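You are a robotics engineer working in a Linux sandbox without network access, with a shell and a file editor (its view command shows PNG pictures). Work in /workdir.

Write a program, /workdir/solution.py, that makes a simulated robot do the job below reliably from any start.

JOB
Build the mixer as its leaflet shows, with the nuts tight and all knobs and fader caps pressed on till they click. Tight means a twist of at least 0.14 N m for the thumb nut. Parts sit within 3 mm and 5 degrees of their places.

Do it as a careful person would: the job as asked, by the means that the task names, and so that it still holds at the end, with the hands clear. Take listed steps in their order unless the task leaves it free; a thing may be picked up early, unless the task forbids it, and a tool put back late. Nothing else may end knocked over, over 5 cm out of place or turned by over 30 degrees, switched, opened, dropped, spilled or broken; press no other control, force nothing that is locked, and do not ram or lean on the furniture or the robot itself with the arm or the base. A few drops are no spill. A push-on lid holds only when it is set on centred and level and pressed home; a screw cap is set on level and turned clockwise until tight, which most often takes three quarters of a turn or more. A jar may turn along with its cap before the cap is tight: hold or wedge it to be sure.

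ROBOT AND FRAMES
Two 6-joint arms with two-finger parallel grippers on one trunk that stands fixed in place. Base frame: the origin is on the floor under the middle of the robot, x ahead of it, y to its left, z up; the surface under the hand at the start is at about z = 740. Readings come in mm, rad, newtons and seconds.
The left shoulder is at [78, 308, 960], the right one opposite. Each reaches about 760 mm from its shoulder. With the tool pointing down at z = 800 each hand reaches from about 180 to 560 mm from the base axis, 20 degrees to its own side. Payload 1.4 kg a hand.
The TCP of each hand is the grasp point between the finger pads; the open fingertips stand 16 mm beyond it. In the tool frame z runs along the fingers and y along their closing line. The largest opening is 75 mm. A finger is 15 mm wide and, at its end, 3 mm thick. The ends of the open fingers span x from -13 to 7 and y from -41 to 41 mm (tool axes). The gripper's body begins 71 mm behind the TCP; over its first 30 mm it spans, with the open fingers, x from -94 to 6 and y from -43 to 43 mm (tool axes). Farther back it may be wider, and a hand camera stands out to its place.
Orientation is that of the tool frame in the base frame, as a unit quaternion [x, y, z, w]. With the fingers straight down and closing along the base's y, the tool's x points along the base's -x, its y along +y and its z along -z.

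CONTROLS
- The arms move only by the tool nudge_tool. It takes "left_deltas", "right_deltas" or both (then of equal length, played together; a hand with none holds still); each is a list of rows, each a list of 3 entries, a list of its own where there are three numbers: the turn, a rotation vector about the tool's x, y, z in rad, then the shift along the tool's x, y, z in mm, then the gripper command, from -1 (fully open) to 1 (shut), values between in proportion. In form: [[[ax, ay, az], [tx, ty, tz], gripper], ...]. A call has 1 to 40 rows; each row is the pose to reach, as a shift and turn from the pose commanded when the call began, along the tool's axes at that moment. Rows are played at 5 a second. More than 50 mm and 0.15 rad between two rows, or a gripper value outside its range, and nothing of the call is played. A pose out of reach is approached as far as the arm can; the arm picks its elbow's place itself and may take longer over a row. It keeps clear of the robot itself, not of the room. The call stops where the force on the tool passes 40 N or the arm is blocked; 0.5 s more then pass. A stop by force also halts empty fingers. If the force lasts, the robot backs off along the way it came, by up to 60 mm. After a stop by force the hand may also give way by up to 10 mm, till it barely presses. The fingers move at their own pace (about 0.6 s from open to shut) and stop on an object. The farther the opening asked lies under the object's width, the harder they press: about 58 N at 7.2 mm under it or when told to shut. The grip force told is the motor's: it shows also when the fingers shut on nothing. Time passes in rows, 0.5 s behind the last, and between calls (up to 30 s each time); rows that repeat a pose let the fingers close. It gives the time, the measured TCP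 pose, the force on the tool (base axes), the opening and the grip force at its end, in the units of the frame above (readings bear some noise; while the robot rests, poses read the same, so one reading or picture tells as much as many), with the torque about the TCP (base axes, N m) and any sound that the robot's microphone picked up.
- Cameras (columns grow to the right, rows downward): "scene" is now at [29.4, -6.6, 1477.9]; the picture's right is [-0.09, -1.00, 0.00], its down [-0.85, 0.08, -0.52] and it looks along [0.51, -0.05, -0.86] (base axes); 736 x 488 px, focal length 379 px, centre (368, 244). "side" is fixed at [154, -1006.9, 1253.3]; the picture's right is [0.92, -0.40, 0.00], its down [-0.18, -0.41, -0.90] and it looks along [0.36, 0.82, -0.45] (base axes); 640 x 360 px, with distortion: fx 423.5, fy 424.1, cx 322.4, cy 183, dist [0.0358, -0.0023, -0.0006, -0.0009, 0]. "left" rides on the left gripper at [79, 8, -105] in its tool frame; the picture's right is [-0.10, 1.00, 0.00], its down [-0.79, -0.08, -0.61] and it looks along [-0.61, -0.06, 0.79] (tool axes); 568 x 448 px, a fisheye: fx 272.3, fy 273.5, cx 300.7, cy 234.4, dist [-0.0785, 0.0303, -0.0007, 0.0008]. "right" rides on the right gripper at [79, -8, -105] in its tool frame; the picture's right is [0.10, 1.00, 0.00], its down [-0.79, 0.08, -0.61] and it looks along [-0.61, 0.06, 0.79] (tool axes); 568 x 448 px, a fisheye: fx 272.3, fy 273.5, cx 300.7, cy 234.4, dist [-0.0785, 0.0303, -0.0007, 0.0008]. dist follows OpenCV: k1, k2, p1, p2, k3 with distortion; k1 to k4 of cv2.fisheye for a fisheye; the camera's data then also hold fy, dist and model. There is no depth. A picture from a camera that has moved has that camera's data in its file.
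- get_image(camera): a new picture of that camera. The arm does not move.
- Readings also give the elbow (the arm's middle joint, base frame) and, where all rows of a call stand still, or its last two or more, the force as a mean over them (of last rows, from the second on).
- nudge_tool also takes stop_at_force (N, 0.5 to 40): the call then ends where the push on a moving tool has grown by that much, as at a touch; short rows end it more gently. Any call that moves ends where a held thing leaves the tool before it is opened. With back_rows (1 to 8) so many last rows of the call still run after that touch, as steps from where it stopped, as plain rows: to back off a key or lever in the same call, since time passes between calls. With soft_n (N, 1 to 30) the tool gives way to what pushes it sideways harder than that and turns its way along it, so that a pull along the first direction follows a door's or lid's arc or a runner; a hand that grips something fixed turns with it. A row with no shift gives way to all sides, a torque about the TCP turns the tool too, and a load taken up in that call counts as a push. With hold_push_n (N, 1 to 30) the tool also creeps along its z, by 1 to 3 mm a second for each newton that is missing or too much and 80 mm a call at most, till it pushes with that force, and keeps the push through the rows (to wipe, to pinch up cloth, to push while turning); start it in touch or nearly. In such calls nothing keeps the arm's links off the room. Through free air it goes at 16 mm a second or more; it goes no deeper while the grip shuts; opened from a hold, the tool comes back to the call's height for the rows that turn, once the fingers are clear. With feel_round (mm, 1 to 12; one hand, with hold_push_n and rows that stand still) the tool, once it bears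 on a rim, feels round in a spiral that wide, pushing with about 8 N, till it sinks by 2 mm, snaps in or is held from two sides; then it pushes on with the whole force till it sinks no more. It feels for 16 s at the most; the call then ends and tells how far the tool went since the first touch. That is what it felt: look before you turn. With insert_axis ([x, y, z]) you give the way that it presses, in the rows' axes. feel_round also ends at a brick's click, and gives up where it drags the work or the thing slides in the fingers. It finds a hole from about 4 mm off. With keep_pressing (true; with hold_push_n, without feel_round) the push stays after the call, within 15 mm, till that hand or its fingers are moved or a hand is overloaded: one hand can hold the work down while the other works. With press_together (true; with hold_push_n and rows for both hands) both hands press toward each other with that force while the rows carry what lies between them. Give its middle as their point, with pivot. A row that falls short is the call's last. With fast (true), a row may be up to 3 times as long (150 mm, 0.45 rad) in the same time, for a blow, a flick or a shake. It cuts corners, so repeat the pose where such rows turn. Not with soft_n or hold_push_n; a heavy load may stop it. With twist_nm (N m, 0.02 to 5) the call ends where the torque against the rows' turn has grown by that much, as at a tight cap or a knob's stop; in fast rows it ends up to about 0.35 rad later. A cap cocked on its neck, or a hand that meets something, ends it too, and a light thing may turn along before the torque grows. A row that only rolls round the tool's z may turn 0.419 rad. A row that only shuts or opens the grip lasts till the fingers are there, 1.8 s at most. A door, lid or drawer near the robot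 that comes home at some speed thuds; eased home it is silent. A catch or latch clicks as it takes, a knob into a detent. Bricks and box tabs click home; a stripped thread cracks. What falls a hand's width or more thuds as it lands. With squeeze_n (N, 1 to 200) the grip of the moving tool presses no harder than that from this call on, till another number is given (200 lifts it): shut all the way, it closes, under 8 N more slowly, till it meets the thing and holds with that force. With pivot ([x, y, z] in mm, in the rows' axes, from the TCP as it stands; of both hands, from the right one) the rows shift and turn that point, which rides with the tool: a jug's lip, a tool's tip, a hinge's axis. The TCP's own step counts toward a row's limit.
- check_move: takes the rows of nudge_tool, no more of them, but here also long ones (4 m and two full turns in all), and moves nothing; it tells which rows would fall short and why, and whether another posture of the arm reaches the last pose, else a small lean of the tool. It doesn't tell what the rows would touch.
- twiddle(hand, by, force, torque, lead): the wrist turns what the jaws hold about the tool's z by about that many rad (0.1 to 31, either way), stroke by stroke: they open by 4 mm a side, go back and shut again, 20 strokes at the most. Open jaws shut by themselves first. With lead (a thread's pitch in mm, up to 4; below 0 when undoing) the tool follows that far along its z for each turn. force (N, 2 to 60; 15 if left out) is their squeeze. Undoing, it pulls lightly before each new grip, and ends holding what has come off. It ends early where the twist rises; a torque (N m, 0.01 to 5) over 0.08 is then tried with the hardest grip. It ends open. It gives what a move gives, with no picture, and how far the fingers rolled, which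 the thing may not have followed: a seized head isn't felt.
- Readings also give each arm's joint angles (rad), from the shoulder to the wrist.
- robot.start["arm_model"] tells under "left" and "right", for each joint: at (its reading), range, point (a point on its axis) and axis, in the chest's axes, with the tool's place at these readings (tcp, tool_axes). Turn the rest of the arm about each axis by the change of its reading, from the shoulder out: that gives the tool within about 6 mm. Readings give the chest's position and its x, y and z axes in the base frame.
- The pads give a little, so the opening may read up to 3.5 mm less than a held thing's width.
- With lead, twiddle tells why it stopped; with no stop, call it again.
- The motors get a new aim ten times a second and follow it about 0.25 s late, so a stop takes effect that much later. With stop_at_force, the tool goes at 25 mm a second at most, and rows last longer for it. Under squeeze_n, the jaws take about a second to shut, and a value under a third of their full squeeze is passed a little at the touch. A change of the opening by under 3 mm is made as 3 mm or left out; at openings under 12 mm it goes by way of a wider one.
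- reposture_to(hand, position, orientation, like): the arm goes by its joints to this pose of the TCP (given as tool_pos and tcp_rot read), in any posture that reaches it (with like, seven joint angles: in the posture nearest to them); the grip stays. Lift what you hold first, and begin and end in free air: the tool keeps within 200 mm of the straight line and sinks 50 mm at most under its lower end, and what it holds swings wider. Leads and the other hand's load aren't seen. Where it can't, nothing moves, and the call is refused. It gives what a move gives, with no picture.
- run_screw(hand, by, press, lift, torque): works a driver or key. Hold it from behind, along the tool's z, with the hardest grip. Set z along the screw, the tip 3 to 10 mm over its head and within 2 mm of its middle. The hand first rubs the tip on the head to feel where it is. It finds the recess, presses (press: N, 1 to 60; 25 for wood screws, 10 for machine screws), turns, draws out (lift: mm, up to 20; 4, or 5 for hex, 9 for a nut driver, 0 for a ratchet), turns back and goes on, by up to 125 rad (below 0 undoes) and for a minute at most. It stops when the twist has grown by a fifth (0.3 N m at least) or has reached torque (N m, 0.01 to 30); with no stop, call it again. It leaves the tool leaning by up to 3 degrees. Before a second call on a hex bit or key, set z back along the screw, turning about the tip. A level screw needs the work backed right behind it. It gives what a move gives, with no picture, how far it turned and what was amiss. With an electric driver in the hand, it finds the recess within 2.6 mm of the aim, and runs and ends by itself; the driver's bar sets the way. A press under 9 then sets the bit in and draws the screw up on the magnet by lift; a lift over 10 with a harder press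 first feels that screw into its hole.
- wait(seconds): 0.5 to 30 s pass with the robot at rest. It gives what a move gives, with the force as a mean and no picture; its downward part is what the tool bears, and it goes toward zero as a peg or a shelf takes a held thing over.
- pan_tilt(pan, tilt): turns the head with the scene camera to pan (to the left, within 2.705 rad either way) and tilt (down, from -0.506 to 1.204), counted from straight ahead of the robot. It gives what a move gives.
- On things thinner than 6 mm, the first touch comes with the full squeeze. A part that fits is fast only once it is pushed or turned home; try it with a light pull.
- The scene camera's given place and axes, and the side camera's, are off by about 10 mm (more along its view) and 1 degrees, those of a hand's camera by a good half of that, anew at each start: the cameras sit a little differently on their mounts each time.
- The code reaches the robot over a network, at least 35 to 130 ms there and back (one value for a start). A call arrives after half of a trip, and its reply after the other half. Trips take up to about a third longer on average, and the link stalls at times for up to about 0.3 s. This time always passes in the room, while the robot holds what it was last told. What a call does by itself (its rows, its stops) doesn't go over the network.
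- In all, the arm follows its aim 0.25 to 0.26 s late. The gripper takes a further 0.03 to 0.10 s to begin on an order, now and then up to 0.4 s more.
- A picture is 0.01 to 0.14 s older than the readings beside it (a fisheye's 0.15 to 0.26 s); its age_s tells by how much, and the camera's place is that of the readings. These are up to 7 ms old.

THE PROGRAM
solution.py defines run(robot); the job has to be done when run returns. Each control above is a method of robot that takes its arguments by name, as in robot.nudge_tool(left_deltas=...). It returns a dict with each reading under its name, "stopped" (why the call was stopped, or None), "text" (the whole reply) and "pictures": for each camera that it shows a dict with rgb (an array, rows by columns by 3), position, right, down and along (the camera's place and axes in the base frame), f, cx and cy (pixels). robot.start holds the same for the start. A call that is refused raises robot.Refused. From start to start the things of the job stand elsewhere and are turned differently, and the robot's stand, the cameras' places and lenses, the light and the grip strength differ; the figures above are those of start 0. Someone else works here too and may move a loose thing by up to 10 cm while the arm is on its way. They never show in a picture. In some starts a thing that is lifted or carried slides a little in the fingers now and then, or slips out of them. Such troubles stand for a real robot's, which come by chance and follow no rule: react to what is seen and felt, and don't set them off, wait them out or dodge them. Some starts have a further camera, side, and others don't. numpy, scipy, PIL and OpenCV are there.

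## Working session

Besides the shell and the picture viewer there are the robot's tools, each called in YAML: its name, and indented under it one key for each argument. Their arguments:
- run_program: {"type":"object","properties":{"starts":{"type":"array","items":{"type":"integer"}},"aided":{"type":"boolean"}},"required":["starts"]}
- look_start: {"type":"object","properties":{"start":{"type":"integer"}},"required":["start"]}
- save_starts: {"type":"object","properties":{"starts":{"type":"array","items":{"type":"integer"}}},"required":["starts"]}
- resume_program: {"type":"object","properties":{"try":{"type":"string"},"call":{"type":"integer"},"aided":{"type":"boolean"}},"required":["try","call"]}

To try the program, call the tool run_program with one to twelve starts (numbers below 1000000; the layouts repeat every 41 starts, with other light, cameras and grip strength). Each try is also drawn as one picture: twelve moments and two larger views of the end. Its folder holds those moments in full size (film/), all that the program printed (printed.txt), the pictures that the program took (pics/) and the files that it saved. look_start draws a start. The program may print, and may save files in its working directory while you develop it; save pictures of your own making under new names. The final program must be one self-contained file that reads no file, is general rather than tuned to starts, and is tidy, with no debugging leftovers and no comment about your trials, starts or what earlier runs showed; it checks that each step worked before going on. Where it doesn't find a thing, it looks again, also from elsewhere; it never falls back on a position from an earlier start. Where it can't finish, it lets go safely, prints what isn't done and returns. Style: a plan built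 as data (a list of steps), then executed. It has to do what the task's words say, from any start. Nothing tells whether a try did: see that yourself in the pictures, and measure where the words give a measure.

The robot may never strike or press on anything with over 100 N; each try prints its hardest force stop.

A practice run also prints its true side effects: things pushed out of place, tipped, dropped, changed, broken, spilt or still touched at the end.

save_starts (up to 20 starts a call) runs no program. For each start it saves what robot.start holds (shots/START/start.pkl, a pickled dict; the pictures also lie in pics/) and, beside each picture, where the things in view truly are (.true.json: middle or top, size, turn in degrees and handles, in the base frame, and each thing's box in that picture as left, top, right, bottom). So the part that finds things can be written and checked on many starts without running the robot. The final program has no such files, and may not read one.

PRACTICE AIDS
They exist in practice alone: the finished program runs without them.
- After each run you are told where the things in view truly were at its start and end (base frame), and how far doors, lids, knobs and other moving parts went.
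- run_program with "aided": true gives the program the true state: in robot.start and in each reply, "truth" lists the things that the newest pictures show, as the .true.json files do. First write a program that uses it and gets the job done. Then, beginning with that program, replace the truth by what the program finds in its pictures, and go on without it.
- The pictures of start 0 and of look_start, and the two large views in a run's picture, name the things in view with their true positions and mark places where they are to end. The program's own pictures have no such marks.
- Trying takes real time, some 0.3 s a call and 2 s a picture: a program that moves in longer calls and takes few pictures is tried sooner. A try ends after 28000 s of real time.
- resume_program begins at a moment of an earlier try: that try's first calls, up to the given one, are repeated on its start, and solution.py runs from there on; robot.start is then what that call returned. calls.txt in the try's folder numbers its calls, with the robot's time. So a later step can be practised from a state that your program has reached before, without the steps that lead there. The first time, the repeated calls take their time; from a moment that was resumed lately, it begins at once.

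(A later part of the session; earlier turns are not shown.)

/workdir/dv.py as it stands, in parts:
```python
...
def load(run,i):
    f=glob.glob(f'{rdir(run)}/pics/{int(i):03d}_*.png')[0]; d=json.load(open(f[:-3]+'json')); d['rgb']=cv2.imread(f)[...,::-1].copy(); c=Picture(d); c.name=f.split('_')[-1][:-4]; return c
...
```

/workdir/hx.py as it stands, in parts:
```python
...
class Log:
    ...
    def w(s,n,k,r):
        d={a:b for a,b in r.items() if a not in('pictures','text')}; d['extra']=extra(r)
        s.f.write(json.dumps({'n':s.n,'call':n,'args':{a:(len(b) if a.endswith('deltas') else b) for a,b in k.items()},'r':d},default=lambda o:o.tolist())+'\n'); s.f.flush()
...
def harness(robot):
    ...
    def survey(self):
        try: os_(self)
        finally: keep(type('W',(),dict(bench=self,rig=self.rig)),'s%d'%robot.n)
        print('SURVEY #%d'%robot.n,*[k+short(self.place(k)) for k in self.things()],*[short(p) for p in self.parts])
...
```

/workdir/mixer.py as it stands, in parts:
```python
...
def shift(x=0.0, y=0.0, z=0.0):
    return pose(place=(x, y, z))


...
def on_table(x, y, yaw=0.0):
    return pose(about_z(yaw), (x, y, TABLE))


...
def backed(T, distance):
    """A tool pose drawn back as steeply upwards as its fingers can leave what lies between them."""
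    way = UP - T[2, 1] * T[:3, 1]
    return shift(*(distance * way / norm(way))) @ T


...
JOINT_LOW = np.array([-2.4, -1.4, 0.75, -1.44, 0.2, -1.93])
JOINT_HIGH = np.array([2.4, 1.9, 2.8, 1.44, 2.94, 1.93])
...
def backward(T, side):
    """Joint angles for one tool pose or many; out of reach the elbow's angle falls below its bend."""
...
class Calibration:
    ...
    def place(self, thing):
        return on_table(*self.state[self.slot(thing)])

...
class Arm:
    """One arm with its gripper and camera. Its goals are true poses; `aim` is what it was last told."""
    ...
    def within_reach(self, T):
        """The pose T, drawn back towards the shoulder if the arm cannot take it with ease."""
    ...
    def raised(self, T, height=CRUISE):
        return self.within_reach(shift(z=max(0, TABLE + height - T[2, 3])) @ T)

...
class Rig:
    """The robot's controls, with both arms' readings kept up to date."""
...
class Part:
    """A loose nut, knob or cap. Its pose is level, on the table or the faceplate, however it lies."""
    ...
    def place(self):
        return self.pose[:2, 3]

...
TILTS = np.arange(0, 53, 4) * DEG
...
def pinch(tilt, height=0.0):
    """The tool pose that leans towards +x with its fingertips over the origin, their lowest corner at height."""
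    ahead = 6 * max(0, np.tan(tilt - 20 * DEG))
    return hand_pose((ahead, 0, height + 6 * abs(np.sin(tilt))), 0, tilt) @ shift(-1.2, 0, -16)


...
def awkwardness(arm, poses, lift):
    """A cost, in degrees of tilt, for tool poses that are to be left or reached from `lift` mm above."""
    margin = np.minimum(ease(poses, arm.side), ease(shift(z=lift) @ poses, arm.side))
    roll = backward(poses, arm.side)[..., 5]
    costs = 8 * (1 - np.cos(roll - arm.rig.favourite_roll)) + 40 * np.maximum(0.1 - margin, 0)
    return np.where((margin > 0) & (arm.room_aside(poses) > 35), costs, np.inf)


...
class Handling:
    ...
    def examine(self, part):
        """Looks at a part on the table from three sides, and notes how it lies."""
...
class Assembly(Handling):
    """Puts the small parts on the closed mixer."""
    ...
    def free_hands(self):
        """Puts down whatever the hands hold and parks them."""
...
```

```bash
cd /workdir; awk '$2>2050' runs/080_start34/calls.txt | awk '{printf "%s:%s:%s ", $1,$2,substr($4,1,1)} END{print ""}'; python3 - <<'E'
import json,glob,os
fs=sorted(glob.glob('runs/080_start34/pics/*.json'),key=lambda f:int(os.path.basename(f).split('_')[0]))
for f in fs[-210:]:
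    j=json.load(open(f)); print(os.path.basename(f)[:-5],[round(x) for x in j['position']],end=' | ')
E
```

```text
989:2052.6:n 990:2052.7:g 991:2057.6:n 992:2057.7:g 993:2061.3:n 994:2061.3:g 995:2065.1:n 996:2065.2:g 997:2066.6:n 998:2067.6:n 999:2068.6:n 1000:2070.0:n 1001:2071.4:n 1002:2076.2:n 1003:2076.3:g 1004:2077.8:n 1005:2079.0:n 1006:2079.1:g 1007:2081.3:n 1008:2083.2:n 1009:2083.3:g 1010:2085.9:n 1011:2087.4:n 1012:2089.3:n 1013:2091.0:n 1014:2092.6:n 1015:2094.8:n 1016:2094.9:g 1017:2097.4:n 1018:2099.2:n 1019:2100.8:n 1020:2102.5:n 1021:2104.1:n 1022:2106.3:n 1023:2106.3:g 1024:2108.8:n 1025:2110.4:n 1026:2112.2:n 1027:2113.8:n 1028:2115.3:n 1029:2117.3:n 1030:2117.4:g 1031:2119.9:n 1032:2121.5:n 1033:2123.1:n 1034:2124.8:n 1035:2126.4:n 1036:2128.6:n 1037:2130.2:n 1038:2130.3:g 1039:2132.6:n 1040:2134.2:n 1041:2135.6:n 1042:2136.9:n 1043:2137.0:g 1044:2141.3:n 1045:2141.4:g 1046:2146.4:n 1047:2146.5:g 1048:2150.0:n 1049:2150.0:g 1050:2158.0:n 1051:2158.0:g 1052:2159.5:n 1053:2160.5:n 1054:2162.0:n 1055:2162.9:n 1056:2164.3:n 1057:2167.9:n 1058:2168.0:g 1059:2169.6:n 1060:2170.5:n 1061:2170.6:g 1062:2172.8:n 1063:2174.3:n 1064:2176.1:n 1065:2177.7:n 1066:2179.9:n 1067:2180.0:g 1068:2182.5:n 1069:2184.2:n 1070:2186.0:n 1071:2187.7:n 1072:2189.5:n 1073:2191.7:n 1074:2193.2:n 1075:2193.3:g 1076:2195.6:n 1077:2197.0:n 1078:2199.0:n 1079:2200.8:n 1080:2202.2:n 1081:2202.2:g 1082:2207.2:n 1083:2207.2:g 1084:2212.0:n 1085:2212.1:g 1086:2215.5:n 1087:2215.5:g 1088:2221.0:n 1089:2221.0:g 1090:2222.4:n 1091:2223.4:n 1092:2224.4:n 1093:2225.8:n 1094:2226.8:n 1095:2228.2:n 1096:2234.1:n 1097:2235.1:n 1098:2236.2:n 1099:2236.3:g 1100:2238.4:n 1101:2239.4:n 1102:2240.9:n 1103:2242.1:n 1104:2243.5:n 1105:2245.1:n 1106:2248.4:n 1107:2248.4:g 1108:2250.2:n 1109:2251.2:n 1110:2252.2:n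 1111:2253.6:n 1112:2255.0:n 1113:2259.4:n 1114:2259.5:g 1115:2261.2:n 1116:2262.3:n 1117:2262.3:g 1118:2264.3:n 1119:2265.9:n 1120:2268.1:n 1121:2268.1:g 1122:2270.7:n 1123:2272.3:n 1124:2274.5:n 1125:2274.5:g 1126:2277.1:n 1127:2278.6:n 1128:2280.4:n 1129:2282.2:n 1130:2283.8:n 1131:2286.0:n 1132:2286.1:g 1133:2288.6:n 1134:2290.3:n 1135:2291.9:n 1136:2293.7:n 1137:2295.9:n 1138:2297.5:n 1139:2297.6:g 1140:2299.9:n 1141:2301.3:n 1142:2303.1:n 1143:2304.4:n 1144:2305.9:n 1145:2306.0:g 1146:2310.2:n 1147:2313.4:n 1148:2313.6:g 1149:2319.1:n 1150:2319.2:g 1151:2322.9:n 1152:2323.0:g 1153:2332.3:n 1154:2332.3:g 1155:2333.9:n 1156:2335.4:n 1157:2336.4:n 1158:2337.8:n 1159:2342.4:n 1160:2342.4:g 1161:2344.1:n 1162:2344.1:g 1163:2346.4:n 1164:2347.9:n 1165:2350.1:n 1166:2350.2:g 1167:2352.8:n 1168:2354.5:n 1169:2356.5:n 1170:2356.6:g 1171:2359.4:n 1172:2361.0:n 1173:2363.2:n 1174:2363.3:g 1175:2365.8:n 1176:2367.6:n 1177:2369.2:n 1178:2370.8:n 1179:2372.9:n 1180:2374.5:n 1181:2374.6:g 1182:2376.3:n 1183:2377.7:n 1184:2379.5:n 1185:2380.9:n 1186:2382.2:n 1187:2382.4:g 1188:2386.3:n 1189:2389.9:n 1190:2389.9:g 1191:2394.9:n 1192:2395.0:g 1193:2398.5:n 1194:2398.5:g 1195:2405.2:n 1196:2406.6:n 1197:2408.1:n 1198:2410.9:n 1199:2413.9:n 1200:2414.0:g 1201:2414.1:g 1202:2416.2:n 1203:2416.3:g 1204:2416.4:g 1205:2418.9:n 1206:2419.0:g 1207:2419.2:g 1208:2421.6:n 1209:2421.7:g 1210:2421.8:g 1211:2423.9:n 1212:2424.0:g 1213:2424.2:g 1214:2426.2:n 1215:2426.3:g 1216:2426.5:g 1217:2428.5:n 1218:2428.6:g 1219:2428.8:g 1220:2431.4:n 1221:2443.2:n 1222:2443.2:g 1223:2448.2:n 1224:2448.5:g 1225:2451.9:n 1226:2452.0:g 1227:2457.8:n 1228:2459.0:n 1229:2460.8:n 1230:2463.6:n 1231:2466.6:n 1232:2466.6:g 1233:2466.8:g 1234:2469.1:n 1235:2469.1:g 1236:2469.3:g 1237:2471.6:n 1238:2471.7:g 1239:2471.8:g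 1240:2474.1:n 1241:2474.2:g 1242:2474.3:g 1243:2476.8:n 1244:2476.9:g 1245:2477.0:g 1246:2479.3:n 1247:2479.3:g 1248:2479.5:g 1249:2481.6:n 1250:2481.6:g 1251:2481.8:g 1252:2484.4:n 1253:2495.5:n 1254:2495.6:g 1255:2500.6:n 1256:2500.6:g 1257:2504.0:n 1258:2504.1:g 1259:2510.0:n 1260:2511.4:n 1261:2513.0:n 1262:2515.8:n 1263:2518.8:n 1264:2518.8:g 1265:2519.0:g 1266:2521.1:n 1267:2521.1:g 1268:2521.3:g 1269:2523.5:n 1270:2523.6:g 1271:2523.8:g 1272:2526.4:n 1273:2526.5:g 1274:2526.6:g 1275:2529.5:n 1276:2529.6:g 1277:2529.7:g 1278:2532.2:n 1279:2532.2:g 1280:2532.4:g 1281:2534.4:n 1282:2534.5:g 1283:2534.7:g 1284:2537.3:n 1285:2546.7:n 1286:2549.3:n 1287:2549.4:g 1288:2554.4:n 1289:2554.4:g 1290:2557.9:n 1291:2558.0:g 1292:2563.6:n 1293:2565.0:n 1294:2566.8:n 1295:2569.6:n 1296:2572.6:n 1297:2572.6:g 1298:2572.8:g 1299:2575.1:n 1300:2575.1:g 1301:2575.3:g 1302:2577.3:n 1303:2577.4:g 1304:2577.5:g 1305:2579.6:n 1306:2579.7:g 1307:2579.9:g 1308:2582.4:n 1309:2582.5:g 1310:2582.7:g 1311:2584.8:n 1312:2584.8:g 1313:2584.9:g 1314:2587.2:n 1315:2587.3:g 1316:2587.4:g 1317:2590.1:n 1318:2601.5:n 1319:2601.6:g 1320:2606.6:n 1321:2606.8:g 1322:2610.2:n 1323:2610.3:g 1324:2619.3:n 1325:2619.3:g 1326:2620.8:n 1327:2621.8:n 1328:2622.7:n 1329:2624.2:n 1330:2625.2:n 1331:2626.6:n 1332:2633.4:n 1333:2633.5:g 1334:2635.0:n 1335:2636.0:n 1336:2636.1:g 1337:2638.0:n 1338:2640.2:n 1339:2640.2:g 1340:2642.7:n 1341:2644.5:n 1342:2646.7:n 1343:2646.7:g 1344:2649.2:n 1345:2650.8:n 1346:2652.3:n 1347:2654.1:n 1348:2655.7:n 1349:2657.7:n 1350:2657.8:g 1351:2660.2:n 1352:2661.8:n 1353:2663.4:n 1354:2665.2:n 1355:2666.8:n 1356:2668.8:n 1357:2668.9:g 1358:2671.4:n 1359:2673.5:n 1360:2673.6:g 1361:2676.1:n 1362:2678.3:n 1363:2679.8:n 1364:2679.9:g 1365:2681.8:n 1366:2683.2:n 1367:2684.9:n 1368:2686.3:n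 1369:2687.7:n 1370:2687.8:g 1371:2692.2:n 1372:2695.8:n 1373:2695.8:g 1374:2700.8:n 1375:2700.9:g 1376:2704.3:n 1377:2704.4:g 1378:2710.3:n 1379:2711.7:n 1380:2713.2:n 1381:2716.0:n 1382:2719.0:n 1383:2719.1:g 1384:2719.3:g 1385:2721.3:n 1386:2721.4:g 1387:2721.6:g 1388:2723.6:n 1389:2723.7:g 1390:2723.8:g 1391:2726.5:n 1392:2726.6:g 1393:2726.7:g 1394:2729.2:n 1395:2729.3:g 1396:2729.4:g 1397:2731.5:n 1398:2731.6:g 1399:2731.7:g 1400:2733.8:n 1401:2733.9:g 1402:2734.0:g 1403:2736.7:n 1404:2749.0:n 1405:2749.0:g 1406:2754.0:n 1407:2754.1:g 1408:2757.5:n 1409:2757.6:g 1410:2766.7:n 1411:2766.8:g 1412:2768.2:n 1413:2769.1:n 1414:2770.1:n 1415:2771.6:n 1416:2772.9:n 1417:2778.2:n 1418:2778.2:g 1419:2779.7:n 1420:2780.7:n 1421:2781.7:n 1422:2781.7:g 1423:2783.9:n 1424:2786.1:n 1425:2786.1:g 1426:2788.6:n 1427:2790.4:n 1428:2792.4:n 1429:2792.4:g 1430:2795.2:n 1431:2796.7:n 1432:2799.0:n 1433:2800.6:n 1434:2800.7:g 1435:2802.3:n 1436:2803.7:n 1437:2805.5:n 1438:2807.3:n 1439:2808.7:n 1440:2808.8:g 1441:2812.9:n 1442:2816.7:n 1443:2816.8:g 1444:2821.7:n 1445:2825.4:n 1446:2825.5:g 1447:2829.8:n 
842_right [361, -332, 1028] | 844_left [378, 119, 966] | 845_right [318, -334, 1033] | 847_left [288, 109, 1037] | 848_right [417, -388, 1028] | 850_left [282, 66, 1021] | 851_right [278, -399, 1066] | 854_left [330, 421, 858] | 856_left [334, 231, 856] | 858_left [287, 326, 856] | 860_left [361, 389, 910] | 866_left [439, 148, 954] | 868_left [440, 149, 942] | 873_left [446, 152, 930] | 882_left [442, 150, 918] | 889_left [442, 150, 943] | 892_right [207, -146, 862] | 894_right [290, -316, 860] | 896_right [209, -250, 858] | 898_right [228, -252, 890] | 905_right [366, -34, 935] | 908_right [370, -37, 925] | 910_right [371, -38, 925] | 917_right [368, -35, 911] | 925_right [373, -38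, 902] | 933_right [374, -38, 926] | 936_left [221, 446, 857] | 939_left [254, 257, 857] | 941_left [192, 339, 857] | 943_left [236, 350, 906] | 948_left [529, 15, 958] | 951_left [529, 12, 945] | 958_left [530, 9, 935] | 964_left [529, 13, 934] | 970_left [529, 14, 934] | 976_left [532, 15, 922] | 983_left [530, 11, 946] | 985_left [279, 354, 857] | 987_left [225, 173, 858] | 989_left [208, 272, 858] | 991_left [253, 267, 907] | 1000_left [354, 112, 952] | 1002_left [354, 113, 943] | 1008_left [356, 119, 929] | 1014_left [354, 114, 919] | 1019_left [353, 115, 938] | 1021_left [344, 352, 854] | 1023_left [298, 167, 856] | 1025_left [281, 268, 856] | 1027_left [324, 271, 906] | 1033_left [357, 66, 954] | 1035_left [358, 66, 945] | 1039_left [358, 73, 932] | 1046_left [355, 66, 922] | 1052_left [356, 67, 945] | 1055_right [224, -180, 858] | 1057_right [272, -363, 858] | 1060_right [205, -283, 860] | 1062_right [248, -276, 917] | 1069_right [344, -10, 959] | 1072_right [348, -12, 948] | 1075_right [348, -8, 936] | 1082_right [347, -13, 935] | 1089_right [346, -13, 935] | 1096_right [345, -13, 935] | 1104_right [348, -13, 924] | 1109_right [345, -16, 945] | 1111_right [276, -136, 858] | 1113_right [348, -311, 858] | 1115_right [270, -241, 858] | 1117_right [311, -219, 914] | 1124_right [312, -117, 958] | 1128_right [313, -118, 950] | 1134_right [312, -115, 935] | 1142_right [313, -118, 924] | 1148_right [311, -120, 946] | 1150_right [488, -74, 856] | 1152_right [550, -252, 857] | 1154_right [508, -167, 858] | 1156_right [532, -149, 836] | 1166_right [256, -106, 877] | 1174_right [297, -64, 969] | 1181_right [396, -32, 956] | 1184_right [394, -34, 947] | 1188_right [396, -32, 935] | 1192_right [396, -36, 935] | 1200_right [394, -35, 935] | 1207_right [395, -35, 924] | 1213_right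 [397, -37, 946] | 1216_left [238, 404, 857] | 1218_left [229, 212, 856] | 1220_left [188, 308, 856] | 1222_left [233, 312, 908] | 1228_left [288, 72, 948] | 1230_left [286, 71, 939] | 1234_left [286, 74, 926] | 1238_left [286, 75, 926] | 1242_left [285, 70, 926] | 1249_left [285, 69, 918] | 1255_left [285, 71, 941] | 1258_right [299, -187, 857] | 1260_right [331, -380, 859] | 1262_right [272, -292, 861] | 1269_left [278, 425, 1058] | 1270_right [293, -124, 1020] | 1272_left [402, 411, 1017] | 1273_right [279, -141, 1039] | 1275_left [306, 327, 1035] | 1276_right [366, -133, 981] | 1278_left [336, 289, 1029] | 1279_right [333, -302, 1033] | 1281_left [345, 145, 976] | 1282_right [287, -360, 1041] | 1284_left [276, 140, 1039] | 1285_right [403, -424, 1032] | 1287_left [276, 94, 1014] | 1288_right [277, -415, 1064] | 1291_left [290, 480, 858] | 1293_left [335, 290, 857] | 1295_left [269, 374, 854] | 1301_left [280, 430, 1060] | 1302_right [293, -127, 1018] | 1304_left [412, 394, 1024] | 1305_right [290, -130, 1038] | 1307_left [277, 303, 1034] | 1308_right [336, -114, 979] | 1310_left [347, 305, 1014] | 1311_right [349, -315, 1020] | 1313_left [352, 92, 976] | 1314_right [296, -303, 1042] | 1316_left [257, 116, 1036] | 1317_right [387, -396, 1029] | 1319_left [279, 132, 1000] | 1320_right [269, -451, 1053] | 1323_left [288, 478, 856] | 1325_left [332, 294, 855] | 1327_left [267, 375, 858] | 1333_left [289, 412, 1059] | 1334_right [296, -103, 1017] | 1336_left [408, 394, 1010] | 1337_right [286, -132, 1025] | 1339_left [281, 306, 1050] | 1340_right [341, -116, 991] | 1342_left [336, 314, 1013] | 1343_right [332, -324, 1015] | 1345_left [363, 67, 986] | 1346_right [305, -282, 1051] | 1348_left [265, 130, 1031] | 1349_right [386, -417, 1025] | 1352_left [286, 119, 998] | 1353_right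 [282, -437, 1051] | 1357_left [287, 482, 857] | 1359_left [334, 293, 856] | 1361_left [268, 376, 856] | 1367_left [263, 404, 1046] | 1368_right [272, -96, 1007] | 1370_left [388, 416, 1015] | 1371_right [262, -158, 1032] | 1373_left [315, 312, 1029] | 1374_right [373, -122, 972] | 1376_left [348, 292, 1015] | 1377_right [344, -299, 1017] | 1379_left [371, 100, 986] | 1380_right [317, -313, 1051] | 1382_left [270, 122, 1032] | 1383_right [394, -406, 1023] | 1385_left [267, 120, 1011] | 1386_right [261, -438, 1059] | 1389_left [290, 480, 856] | 1391_left [334, 292, 857] | 1393_left [265, 378, 856] | 1395_left [338, 341, 905] | 1403_left [289, 26, 947] | 1406_left [288, 24, 938] | 1409_left [286, 28, 926] | 1413_left [287, 29, 926] | 1420_left [288, 26, 926] | 1428_left [288, 25, 926] | 1431_left [288, 25, 927] | 1435_left [290, 24, 918] | 1441_left [288, 25, 942] | 1444_right [300, -192, 860] | 1446_right [327, -379, 861] | 1448_right [272, -289, 858] | 1454_left [280, 435, 1058] | 1455_right [291, -132, 1019] | 1457_left [390, 394, 1028] | 1458_right [264, -132, 1047] | 1460_left [294, 326, 1030] | 1461_right [352, -134, 974] | 1463_left [367, 295, 1025] | 1464_right [362, -308, 1029] | 1466_left [356, 120, 980] | 1467_right [298, -330, 1045] | 1469_left [280, 150, 1020] | 1470_right [408, -424, 1015] | 1472_left [304, 95, 1003] | 1473_right [296, -418, 1055] | 1476_right [301, -189, 856] | 1478_right [327, -377, 858] | 1480_right [273, -290, 858] | 1482_right [394, -195, 909] | 1489_right [290, -33, 953] | 1493_right [297, -32, 944] | 1496_right [295, -29, 931] | 1500_right [296, -28, 931] | 1505_right [296, -32, 923] | 1511_right [296, -34, 948] | 1515_left [308, 67, 980] | 1518_right [318, -79, 985] | 
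```

View /workdir/runs/080_start34/film.png

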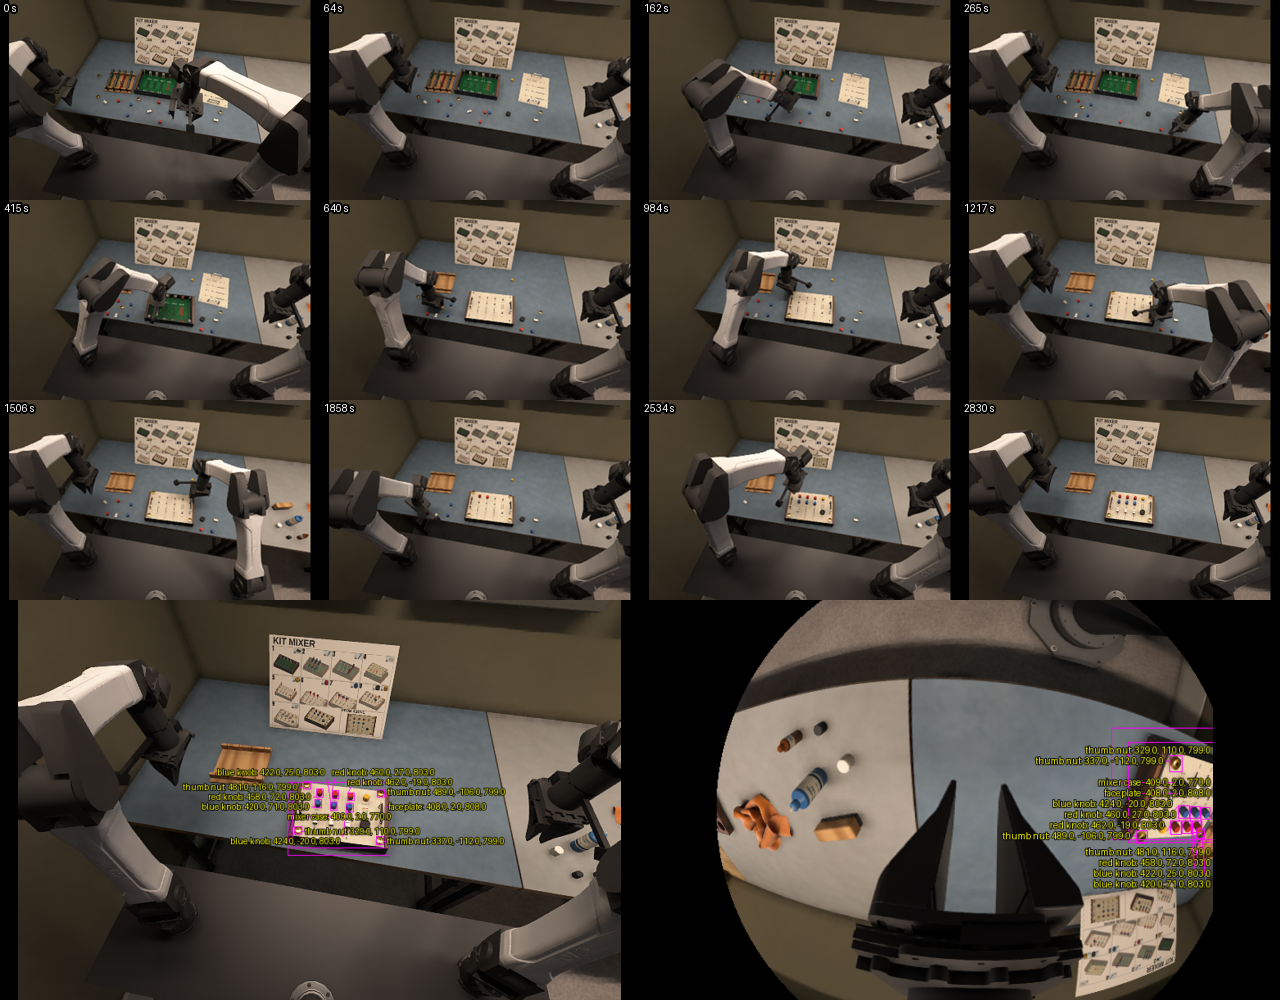

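```bash
cd /workdir; sed -n 108,162p solution.py; sed -n 120,200p hx.py; cat full.py; sed -n 1140,1160p solution.py; sed -n 1358,1368p solution.py; sed -n 1424,1462p solution.py; grep -n "^TILTS\|^STEEPEST_FIT\|^CRUISE\|CRUISE =\|^TABLE\|^PARKING\|^WIDTHS" solution.py
```

```text
    way = UP - T[2, 1] * T[:3, 1]
    return shift(*(distance * way / norm(way))) @ T


# ---------------------------------------------------------------- kinematics

ARM_BASE = np.array([60.0, 300.0, 960.0])
SHOULDER_AHEAD, UPPER_ARM, FOREARM, FOREARM_BEND, WRIST_LINK = 20.0, 264.0, 252.25, 0.2402, 74.0
TCP_FROM_WRIST = np.array([44.0, 0.0, 166.3])
JOINT_LOW = np.array([-2.4, -1.4, 0.75, -1.44, 0.2, -1.93])
JOINT_HIGH = np.array([2.4, 1.9, 2.8, 1.44, 2.94, 1.93])


def forward(q, side):
    """The tool pose at joint angles q and its Jacobian (turn, shift). side: 1 left, -1 right."""
    across = np.array([-np.sin(q[0]), np.cos(q[0]), 0])
    out = np.cross(across, UP)
    pitches = np.cumsum(q[1:4]) - [0, FOREARM_BEND, 0]
    links = np.outer(np.sin(pitches), out) + np.outer(np.cos(pitches), UP)
    base = ARM_BASE * [1, side, 1]
    points = np.cumsum([base, SHOULDER_AHEAD * out, *(links * [[UPPER_ARM], [FOREARM], [WRIST_LINK]]), 0 * UP], 0)
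    hinge = np.cross(across, links[2])
    z = np.cos(q[4]) * across + np.sin(q[4]) * links[2]
    x = np.cos(q[5]) * hinge + np.sin(q[5]) * np.cross(z, hinge)
    R = np.c_[x, np.cross(z, x), z]
    tcp = points[-1] + R @ TCP_FROM_WRIST
    axes = np.array([UP, across, across, across, hinge, z])
    return pose(R, tcp), np.vstack([axes.T, np.cross(axes, tcp - points).T])


def backward(T, side):
    """Joint angles for one tool pose or many; out of reach the elbow's angle falls below its bend."""
    x, z = T[..., :3, 0], T[..., :3, 2]
    wrist = T[..., :3, 3] - T[..., :3, :3] @ TCP_FROM_WRIST - ARM_BASE * [1, side, 1]
    swing = np.arctan2(wrist[..., 1], wrist[..., 0])
    c, s = np.cos(swing), np.sin(swing)
    pitch = np.arctan2(z[..., 0] * c + z[..., 1] * s, z[..., 2]) % (2 * np.pi)
    hinge = np.stack([np.cos(pitch) * c, np.cos(pitch) * s, -np.sin(pitch)], -1)
    roll = np.arctan2((x * np.cross(z, hinge)).sum(-1), (x * hinge).sum(-1))
    out = norm(wrist[..., :2], axis=-1) - SHOULDER_AHEAD - WRIST_LINK * np.sin(pitch)
    up = wrist[..., 2] - WRIST_LINK * np.cos(pitch)
    cosine = (out ** 2 + up ** 2 - UPPER_ARM ** 2 - FOREARM ** 2) / (2 * UPPER_ARM * FOREARM)
    bend = np.arccos(np.clip(cosine, -1, 1))
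    shoulder = np.arctan2(out, up) - np.arctan2(FOREARM * np.sin(bend), UPPER_ARM + FOREARM * np.cos(bend))
    elbow = bend + FOREARM_BEND
    return np.stack([swing, shoulder, elbow - np.maximum(cosine - 1, 0), pitch - shoulder - elbow,
                     np.arccos(np.clip(z[..., 1] * c - z[..., 0] * s, -1, 1)), roll], -1)


def ease(T, side):
    """How far (rad) the joints stay inside their comfortable ranges at a tool pose; below 0 outside."""
    q = backward(np.asarray(T), side)
    return np.minimum(q - JOINT_LOW, JOINT_HIGH - q).min(-1)


            print(robot.n,fr.f_code.co_name,kind or '-','%.2f'%self.quality,id(L.get('seat'))%9973,file=f)
    Fit.__init__=init
def harness(robot):
    robot=Log(robot); verbose(robot); record(robot); margins(robot)
    trace(robot,Handling,'slide_card examine stand_up take rest_card hover pick set_down draw_in drag_case slide_in check_card take_plate lay_plate leave_plate check_plate'.split())
    trace(robot,Assembly,'thread press height_on_pin screw_down free_hands put_back seek_flats play_on_stud'.split())
    oh=Assembly.touch; ot=Assembly.thread; cur=[None]
    def thread(self,arm,seat): cur[0]=seat; return ot(self,arm,seat)
    def touch(self,arm,goal,case):
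        r=oh(self,arm,goal,case); off=r[2][:3,3]-cur[0].top[:3,3]; ac=(inv(case)@goal)[:3,1]; print('    held (%.1f,%.1f,%.1f)'%(off@np.cross(ac,UP),off@ac,off[2])); return r
    Assembly.touch=touch; Assembly.thread=thread
    os_=Bench.survey; ol=Planner.stray_leg; osi=Bench.sight
    def desc(T): return '%s ypr%s'%(apply(T,(0,0,30)).round(1),Rotation.from_matrix(T[:3,:3]).as_euler('ZXY',degrees=True).round(1))
    def leg(self,end):
        mv=ol(self,end); arm,h,rest=mv.arm,mv.take,mv.rest; T=self.bench.stray@h
        print('LEG #%d'%robot.n,desc(self.bench.stray),arm.name,'cost%.0f op%d'%(mv.cost,mv.opening),'y%.0f'%apply(h,(1.2,0,12.5))[1],'dir',h[:3,2].round(2),'tilt%.0f'%(np.arccos(-T[2,2])/DEG),'->',rest is not None and desc(rest)); return mv
    def sight(self,view,thing):
        r=osi(self,view,thing)
        if thing=='card': print('    see card #%d'%robot.n,desc(r))
        return r
    Planner.stray_leg=leg; Bench.sight=sight; ocl=Handling.close_on
    def close_on(self,arm,load):
        ocl(self,arm,load)
        if load.kind=='card': print('    grip #%d'%robot.n,arm.opening)
    Handling.close_on=close_on
    def survey(self):
        try: os_(self)
        finally: keep(type('W',(),dict(bench=self,rig=self.rig)),'s%d'%robot.n)
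        print('SURVEY #%d'%robot.n,*[k+short(self.place(k)) for k in self.things()],*[short(p) for p in self.parts])
    Bench.survey=survey
    oc=M.carry_out; cnt=[0]
    def carry_out(work,title,*a):
        print('STEP',title,'#%d t%.0f'%(robot.n,robot.t)); keep(work,str(robot.n)); return oc(work,title,*a)
    M.carry_out=carry_out
    return robot
def go_on(robot,path,title,count=99):
    w=revive(Assembly,robot,path)
    for x in w.rig.arms: x.read(robot.start)
    plan=make_plan(); k=[p[0] for p in plan].index(title)
    for step in plan[k:k+count]:
        if not M.carry_out(w,*step): print('GAVE UP',step[0]); w.free_hands(); break
    else: print('built')
def dropper(robot,columns,stop=False,later=()):
    """Practice only: opens the fingers once per listed column, just after the card is lifted."""
    old=Handling.slide_in; todo=set(columns); rng=np.random.default_rng(int(abs(robot.start['left_tool_pos'][0])*10))
    def slide_in(self,arm,seat):
        col=int(np.argmin(abs(np.array(COLUMNS)-seat[0,3])))
        if col in todo:
            todo.discard(col)
            if col in later:
                way=arm.way_to(arm.raised(self.bench.place('case')@seat@inv(arm.load.pose)),step=15); arm.follow(way[:rng.integers(2,len(way)+1)])
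            arm.move(shift(*rng.normal(0,2,2))@arm.pose); arm.load=None; arm.grip(arm.opening+7); print('DROPPED',col,'#%d'%robot.n,arm.pose[:3,3].round())
            if stop:
                self.free_hands(); self.bench.survey(); keep(self,'drop'); print('KEPT #%d'%robot.n); raise KeyboardInterrupt
            raise Trouble('the card was dropped on purpose')
        return old(self,arm,seat)
    Handling.slide_in=slide_in
def plate_dropper(robot,fracs):
    """Practice only: opens the fingers part way along the faceplate's last path."""
    old=Handling.carry_plate; todo=list(fracs)
    def carry_plate(self,arm,path,height):
        if todo and height==OVER_CASE and norm(gap_between(path[-1],self.bench.place('case'))[3:])<20:
            fr=todo.pop(0); old(self,arm,path[:int(len(path)*fr)],height); arm.load=None; arm.grip(arm.opening+9); arm.move(arm.pose,rest=4)
            print('DROPPED #%d'%robot.n,fr,[(t['centre'],t['yaw'],t.get('tilt')) for t in find(robot.last,'faceplate')]); raise Trouble('the plate was dropped on purpose')
        return old(self,arm,path,height)
    Handling.carry_plate=carry_plate
def fresh(robot,racked=(),carded=(0,1,2,3),closed=False,fitted=()):
    """Practice only: a new Assembly in the middle of an earlier try."""
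    pics={}; r=robot.wait(seconds=0.5)
    for n in('left','right'): pics[n]=robot.get_image(camera=n)['pictures'][n]
    robot.start=dict(r,pictures=pics); w=Assembly(robot); b=w.bench; b.racked,b.carded,b.closed=set(racked),set(carded),closed
    for t in fitted:
        s=[p[2] for p in make_plan() if p[0]==t][0]; s.fast=True; b.fitted.append(s)
    return w
def steps(w,title,count=99):
    plan=make_plan(); k=[p[0] for p in plan].index(title)
    for step in plan[k:k+count]:
        if not M.carry_out(w,*step): print('GAVE UP',step[0]); w.free_hands(); break
    else: print('built')
import sys; sys.path.insert(0,'/workdir')
from hx import *
def run(robot):
  with quiet(1):
    M.run(harness(robot))
        T = levelled(self.camera @ fit.pose)
        sure = fit.quality > (0.3 if kind == "nut" else 0.5)
        return [Part(kind, T, (0.5 + fit.quality / 2) * (300 / distance) ** 3)] if sure else []


# ---------------------------------------------------------------- what is known of the bench

TALL, BODY_FRONT = 400.0, 158.0
CASE_HALF, PLATE_HALF = (137, 91), (125, 90)
MAIN_SLOT = 2  # of the rack
# Where the hands look from: x, y (mirrored for the right hand), z, yaw and tilt in degrees.
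OUTLOOKS = ((350, 410, 950, 0, 0), (500, 420, 950, 5, 20), (400, 330, 970, 10, 18), (430, 240, 950, -30, 20),
            (470, 130, 920, 10, 24), (350, 120, 930, -10, 2), (390, 70, 940, -12, 20))
PARKING = (330, 410, 950, 0, 0)
# The least share of a thing's edges that a picture must show.
FAIR_FIT = {"case": 0.5, "rack": 0.52, "plate": 0.6, "card": 0.52}


def outlook(arm, x, y, z, yaw, tilt):
    return arm.within_reach(hand_pose((x, y * arm.side, z), yaw * arm.side * DEG, tilt * DEG))

    def survey(self):
        """Looks the table over with both hands, from other places each time, and maps it."""
        views, (left, right) = [], self.rig.arms
        for places in zip(OUTLOOKS, OUTLOOKS[::-1]):
            aside = self.chance.uniform(-1, 1, 5) * (25, 25, 10, 10, 3) * (self.table is not None)
            routes = {arm: [outlook(arm, *(place + aside))] for arm, place in zip((left, right), places)}
            if self.rig.move(routes, 0, rest=3)["stopped"]:
                raise Trouble("an arm was stopped while looking round")
            views += [View(left), View(right)]
        left.move(outlook(left, *PARKING))
        self.take_in(views)
    def map_table(self, views):
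        """Marks the table's top, and all room on it and before it that has nothing tall in it."""
        bare = sum(view.on_grid(view.masks["table"] & ~view.covered(), 0) for view in views) > 0.8
        bare = cv2.morphologyEx(bare.astype(np.uint8), cv2.MORPH_OPEN, disc(8))
        known = bare | (self.relief(self.scene(), np.zeros(bare.shape, np.float32)) > 0)
        labels, stats = cv2.connectedComponentsWithStats(cv2.morphologyEx(known, cv2.MORPH_CLOSE, disc(45)))[1:3]
        low = labels == 1 + stats[1:, cv2.CC_STAT_AREA].argmax()
        hull = cv2.convexHull(np.argwhere(low & bare)[:, ::-1].astype(np.int32))
        self.table = cv2.fillConvexPoly(np.zeros_like(bare), hull, 1) > 0
        for arm in self.rig.arms:
            arm.table_side = (GRID[self.table & (GRID[..., 0] < 560)][:, 1] * arm.side).max()
        low |= ~np.logical_or.accumulate(low) & low.any(0)
        self.low = (cv2.morphologyEx(low.astype(np.uint8), cv2.MORPH_CLOSE, disc(10)) > 0) & (GRID[..., 0] > BODY_FRONT)

    def obstacles(self, without=()):
        """The relief of everything on the bench, a little wider than it is."""
        parts = [(part.solids, part.pose) for part in self.parts if part not in without and "parts" not in without]
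        return cv2.dilate(self.relief(self.scene(without) + parts), disc(CELL))

    def relief(self, scene, heights=None):
        """The height of what stands on each cell of the grid."""
        heights = np.where(self.low, 0, TALL).astype(np.float32) if heights is None else heights
        bodies = [apply(T, solid.corners) for solids, T in scene for solid in solids]
        for corners in sorted(bodies, key=lambda corners: corners[:, 2].max()):
            outline = cv2.convexHull(np.round((corners[:, 1::-1] - GRID_CORNER[::-1]) / CELL * 16).astype(np.int32))
            cv2.fillConvexPoly(heights, outline, float(corners[:, 2].max() - TABLE), shift=4)
        return heights


# ---------------------------------------------------------------- choosing grips, places and ways

TILTS = np.arange(0, 53, 4) * DEG
STEEPEST_FIT = 33 * DEG  # a hand that leans more cannot see whether a part is over its pin
FACING = -90 * DEG  # the mixer's yaw when its faders are nearest to the robot
CASE_BERTH, PLATE_BERTH = 31.0, 20.0  # a part that stands nearer to one of them cannot be taken
OVER_PARTS, OVER_CASE = 45.0, 104.0  # heights at which the faceplate is carried
WIDTHS = {"nut": (19,), "red": (17,), "blue": (17,), "yellow": (17,), "black": (28,), "cap": (24, 13)}
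CARD_WIDTHS = {False: (6, 13), True: (0.4, 4)}  # what the fingers read on a channel card and on the main card
FINGER_HEIGHTS = {"nut": 2.8, "cap": 3.5}  # of the fingertips over a part's foot; knobs are held higher
19:TABLE = 740.0
595:CRUISE = 130.0  # the height over the table at which the TCP clears everything of the kit
1153:PARKING = (330, 410, 950, 0, 0)
1455:TILTS = np.arange(0, 53, 4) * DEG
1456:STEEPEST_FIT = 33 * DEG  # a hand that leans more cannot see whether a part is over its pin
1460:WIDTHS = {"nut": (19,), "red": (17,), "blue": (17,), "yellow": (17,), "black": (28,), "cap": (24, 13)}
```

```bash
cd /workdir; cat > t113.py <<'E'
from mixer import *
import collections
a=Arm.__new__(Arm); a.name='left'; a.side=1; a.table_side=640
a.rig=type('R',(),dict(favourite_roll=0))
rng=np.random.default_rng(0); bad=collections.Counter(); n=0; ex=[]
for k in range(6000):
    p=(rng.uniform(290,700),rng.uniform(-100,520)); T=on_table(*p,rng.uniform(-np.pi,np.pi))@pinch(rng.choice(TILTS[:9]),3.5)
    if not np.isfinite(awkwardness(a,T,8)): continue
    n+=1
    for nm,f in (('look',lambda:a.within_reach(shift(z=45)@T)),('raised',lambda:a.raised(a.within_reach(shift(z=45)@T))),('rise',lambda:a.raised(a.within_reach(backed(T,24))))):
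        try: f()
        except Trouble:
            q=backward(shift(z=45 if nm=='look' else 125)@T,1); m=np.minimum(q-JOINT_LOW,JOINT_HIGH-q); bad[nm,int(m.argmin())]+=1; ex.append((nm,np.round(p),backward(T,1).round(2),q.round(2))); break
print(n,bad)
for e in ex[:25]: print(*e)
E
python3 t113.py
```

```text
2208 Counter()
```

```bash
cd /workdir; cat > solution.py <<'E'
import sys; sys.path.insert(0,'/workdir')
from hx import *
def run(robot):
    robot=harness(robot); w=Assembly(robot); w.free_hands(); w.bench.survey()
    oc=Rig.call
    def call(self,control,**k):
        r=oc(self,control,**k)
        if r.get('stopped') or 'out of reach' in r['text']: print('TEXT',r['text'][:1200])
        return r
    Rig.call=call
    for p in sorted(w.bench.parts,key=lambda p:p.place[0])[:3]:
        for _ in range(2):
            try: w.examine(p)
            except Trouble as t: print(t); print('joints',robot.last['left_joint angles'],robot.last['right_joint angles'])
            w.free_hands()
E
```

```text
(no output)
```

run_program:
  starts: [33]
  aided: true

```text
start 33: the program ran to its end; ended at 204 s after 84 calls; force stops 0; side effects: none; picture: runs/081_start33/film.png
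truly, at the start (base frame, mm): mixer case middle [565.0, 93.0, 770.0], turned -79.0 degrees; channel card middle [598.0, 425.0, 776.0], turned -94.0 degrees; channel card middle [588.0, 294.0, 776.0], turned -94.0 degrees; channel card middle [594.0, 381.0, 776.0], turned -94.0 degrees; main card middle [591.0, 337.0, 776.0], turned -94.0 degrees; faceplate middle [593.0, -216.0, 758.0], turned -90.0 degrees; thumb nut middle [339.0, 396.0, 746.0], turned 59.0 degrees; thumb nut middle [335.0, 292.0, 746.0], turned -44.0 degrees; thumb nut middle [381.0, 197.0, 746.0], turned 7.0 degrees; thumb nut middle [359.0, -256.0, 746.0], turned -89.0 degrees; red knob middle [410.0, 327.0, 749.0], turned 80.0 degrees; red knob middle [391.0, 432.0, 749.0], turned 104.0 degrees; red knob middle [360.0, 10.0, 749.0], turned -104.0 degrees; blue knob middle [388.0, 138.0, 749.0], turned -148.0 degrees; blue knob middle [367.0, -53.0, 749.0], turned -140.0 degrees; blue knob middle [476.0, 480.0, 749.0], turned -121.0 degrees
truly, at the end (base frame, mm): mixer case middle [565.0, 93.0, 770.0], turned -79.0 degrees; channel card middle [598.0, 425.0, 776.0], turned -94.0 degrees; channel card middle [588.0, 294.0, 776.0], turned -94.0 degrees; channel card middle [594.0, 381.0, 776.0], turned -94.0 degrees; main card middle [591.0, 337.0, 776.0], turned -94.0 degrees; faceplate middle [593.0, -216.0, 758.0], turned -90.0 degrees; thumb nut middle [339.0, 396.0, 746.0], turned 59.0 degrees; thumb nut middle [335.0, 292.0, 746.0], turned -44.0 degrees; thumb nut middle [381.0, 197.0, 746.0], turned 7.0 degrees; thumb nut middle [359.0, -256.0, 746.0], turned -89.0 degrees; red knob middle [410.0, 327.0, 749.0], turned 80.0 degrees; red knob middle [391.0, 432.0, 749.0], turned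 104.0 degrees; red knob middle [360.0, 10.0, 749.0], turned -104.0 degrees; blue knob middle [388.0, 138.0, 749.0], turned -148.0 degrees; blue knob middle [367.0, -53.0, 749.0], turned -140.0 degrees; blue knob middle [476.0, 480.0, 749.0], turned -121.0 degrees
[0-2] free_hands -> 
    see case l #24 q0.84 1043 REJECTED jump [0. 0.] res [564.7  86.1  -0.6] [ -0.4  -0.6 -80.7]
    see rack l #24 q0.83 795 REJECTED jump [0. 0.] res [589.5 360.2   2.3] [ -0.    0.1 -94.6]
    see plate r #24 q0.94 248 REJECTED jump [0. 0.] res [ 591.  -214.1   -0.3] [ -0.5   0.3 -89.8]
SURVEY #24 case(561.5,93.7,740.0;-78.7) rack(588.3,360.7,740.0;-94.2) plate(593.6,-215.2,740.0;-89.8) cap(427,-166) yellow(361,-204) black(465,-212) red(358,9) blue(367,-53) red(406,327) nut(358,-254) blue(385,138) nut(381,195) cap(325,112) cap(318,215) blue(473,481) nut(330,294) nut(334,398) red(387,433) red(417,356)
[24-30] examine cap(319,216) -> 
[30-34] free_hands -> 
[34-40] examine cap(319,216) -> 
[40-44] free_hands -> 
[44-50] examine cap(327,112) -> 
[50-54] free_hands -> 
[54-60] examine cap(327,112) -> 
[60-64] free_hands -> 
[64-70] examine nut(331,294) -> 
[70-74] free_hands -> 
[74-80] examine nut(331,294) -> 
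[80-84] free_hands ->
```

```bash
cd /workdir; cp good_v2.py solution.py
```

```text
(no output)
```

```bash
cd /workdir; sed -n 921,972p solution.py; sed -n 1382,1422p solution.py; sed -n 1130,1143p solution.py; sed -n 1171,1183p solution.py
```

```text
class Part:
    """A loose nut, knob or cap. Its pose is level, on the table or the faceplate, however it lies."""

    def __init__(self, kind, T, weight=1.0, lie=0):
        self.kind, self.pose, self.weight, self.lie = kind, T, weight, lie

    @property
    def has_sides(self):
        return self.kind == "cap" or self.lie == 1

    @property
    def solids(self):
        return part_model(self.kind, self.lie)

    @property
    def place(self):
        return self.pose[:2, 3]

    @property
    def on_mixer(self):
        return self.pose[2, 3] > TABLE + 30


def edge_support(solids, fit):
    """How well a fit's edges were found, most of all those of holes and lines."""
    marks = fit.found[np.array([solid.flat for solid in solids])[fit.outline.owner]]
    return fit.quality + (marks - 0.25).sum() / (len(marks) + 6)


def how_it_lies(part, views):
    """The part, in whichever way of lying best explains some close views of it."""
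    kinds = {part.kind, LOOKALIKES.get(part.kind, part.kind)}
    trials = [Part(kind, part.pose, part.weight, lie) for kind in sorted(kinds) for lie in range(kind != part.kind, 3)]
    trials = [Part(trial.kind, trial.pose @ pose(about_z(yaw * DEG)), trial.weight, trial.lie) for trial in trials
              for yaw in range(0, 360 if trial.lie == 1 else 180 if trial.has_sides else 1, 30)]
    doubts = [0.02 * (trial.lie > 0) + 0.12 * (trial.lie == 1 and trial.kind != "cap") for trial in trials]
    scores, poses = np.array([0.1 * (trial.kind != part.kind) for trial in trials]), {}
    for view in views:
        fits = {trial: fit for trial in trials if (fit := view.find_part(trial, 0.35))}
        best = max(fits.values(), key=lambda fit: fit.merit, default=None)
        if best and best.quality > 0.6:
            misfits = {trial: view.misfit(trial.solids, fit.pose, best.outline) for trial, fit in fits.items()}
            gaps = np.log([misfits.get(trial, np.inf) / min(misfits.values()) for trial in trials])
            support = np.array([edge_support(trial.solids, fits[trial]) if trial in fits else 0.35 for trial in trials])
            scores += np.minimum(gaps, 0.6) + doubts - 0.3 * support
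            poses.update({trial: view.grounded(view.camera @ fit.pose, TABLE) for trial, fit in fits.items()})
    found = trials[scores.argmin()]
    if found not in poses:
        raise Trouble(f"the {part.kind} part is not where it was")
    return Part(found.kind, poses[found], part.weight, found.lie)


    def take_in(self, views):
        """Makes the map anew from a round of pictures."""
        riding = [(part.kind, inv(self.place("case")) @ part.pose) for part in self.parts if part.on_mixer]
        self.stray = self.propped = None
        unseen = [thing for thing in self.things() if not self.pin_down(views, thing)]
        if "plate" in unseen and self.table is not None:
            self.propped = self.find_propped(views)  # it may well hide the case or the rack
        elif unseen:
            raise Trouble(f"the {unseen[0]} is not to be seen")
        self.map_table(views)
        if len(self.racked) + len(self.carded) < len(COLUMNS):
            self.stray = self.find_stray(views)
        hidden = [Part(part.kind, part.pose, 0.1) for part in self.parts if self.propped is not None
                  and (abs(apply(inv(self.propped), part.pose[:3, 3])[:2]) < np.add(PLATE_HALF, 25)).all()]
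        self.parts = agreed([part for view in views for part in view.parts(self.scene(), self.table)] + hidden)
        self.parts += [Part(kind, self.place("case") @ T) for kind, T in riding]

    def likely_parts(self, kind):
        """The loose parts of a kind, but for those that were seen far less surely than others."""
        parts = [part for part in self.parts if part.kind == kind]
        if not parts:
            raise Trouble(f"no {kind} part is to be seen")
        return [part for part in parts if part.weight >= min(1, 0.3 * max(other.weight for other in parts))]

    def notice(self, view):
        """Brings the loose parts that a view shows up to date, and gives them."""
        noticed = []
        for seen in view.parts(self.scene(), self.table):
            nearest = min(self.parts, key=lambda part: norm(part.place - seen.place), default=None)
            if nearest is None or norm(nearest.place - seen.place) > 20:
                if seen.weight > 1.5:
                    self.parts.append(seen)
                    noticed.append(seen)
            elif nearest.kind == seen.kind and seen.weight > 1.5 and nearest not in noticed and not nearest.lie:
                nearest.pose = seen.pose
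                noticed.append(nearest)
        return noticed

    def shows(self, view, thing):
        corners = apply(self.place(thing), [(x, y, 20) for x in (-90, 0, 90) for y in (-70, 0, 70)])
        return view.picture.shows(view.pixels_of(corners)).sum() >= 7 and norm(corners[4] - view.camera[:3, 3]) < 520
    def name_part(self, tint, radius, spot, distance):
        """The part, if any, that fits a round blob of a tint."""
        if tint == "yellow":
            trials = [("yellow" if self.has_even_top(spot - 8 * UP) else "nut", 0)]
        elif tint == "plain":
            trials = [("black", 0)] if radius > 11.7 else [("cap", yaw * DEG) for yaw in range(0, 180, 30)]
        else:
            trials = [(tint, 0)]
        fits = [(kind, self.fit_part(kind, on_table(*spot[:2], yaw))) for kind, yaw in trials]
        kind, fit = max(fits, key=lambda named: named[1].merit)
        T = levelled(self.camera @ fit.pose)
        sure = fit.quality > (0.3 if kind == "nut" else 0.5)
        return [Part(kind, T, (0.5 + fit.quality / 2) * (300 / distance) ** 3)] if sure else []

def agreed(sightings):
    """The parts that several sightings add up to."""
    def support(part, radius):
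        return sum(other.weight for other in sightings
                   if other.kind == part.kind and norm(other.place - part.place) < radius)

    parts = []
    for part in sorted(sightings, key=lambda part: -support(part, 16) - support(part, 5) - part.weight):
        if all(norm(other.place - part.place) > 20 + 8 * (support(part, 5) < 0.5) for other in parts):
            parts.append(Part(part.kind, part.pose, support(part, 16)))
    return parts
```

```bash
cd /workdir; cat > solution.py <<'E'
import sys; sys.path.insert(0,'/workdir')
from hx import *
def run(robot):
    robot=harness(robot); w=Assembly(robot); w.free_hands(); w.bench.survey()
    oc=Rig.call
    def call(self,control,**k):
        r=oc(self,control,**k)
        if r.get('stopped') or 'out of reach' in r['text']: print('TEXT',r['text'][:1200])
        return r
    Rig.call=call
    for xy in ((316,333),(310,333),(300,333),(290,330),(290,-300)):
        p=Part('cap',on_table(*xy,0))
        try: w.examine(p)
        except Trouble as t: print(t)
        print('joints',robot.last['left_joint angles'],robot.last['right_joint angles'],robot.last['left_tool_pos'],[backward(a.aim,a.side).round(2) for a in w.rig.arms])
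        w.free_hands()
E
```

```text
(no output)
```

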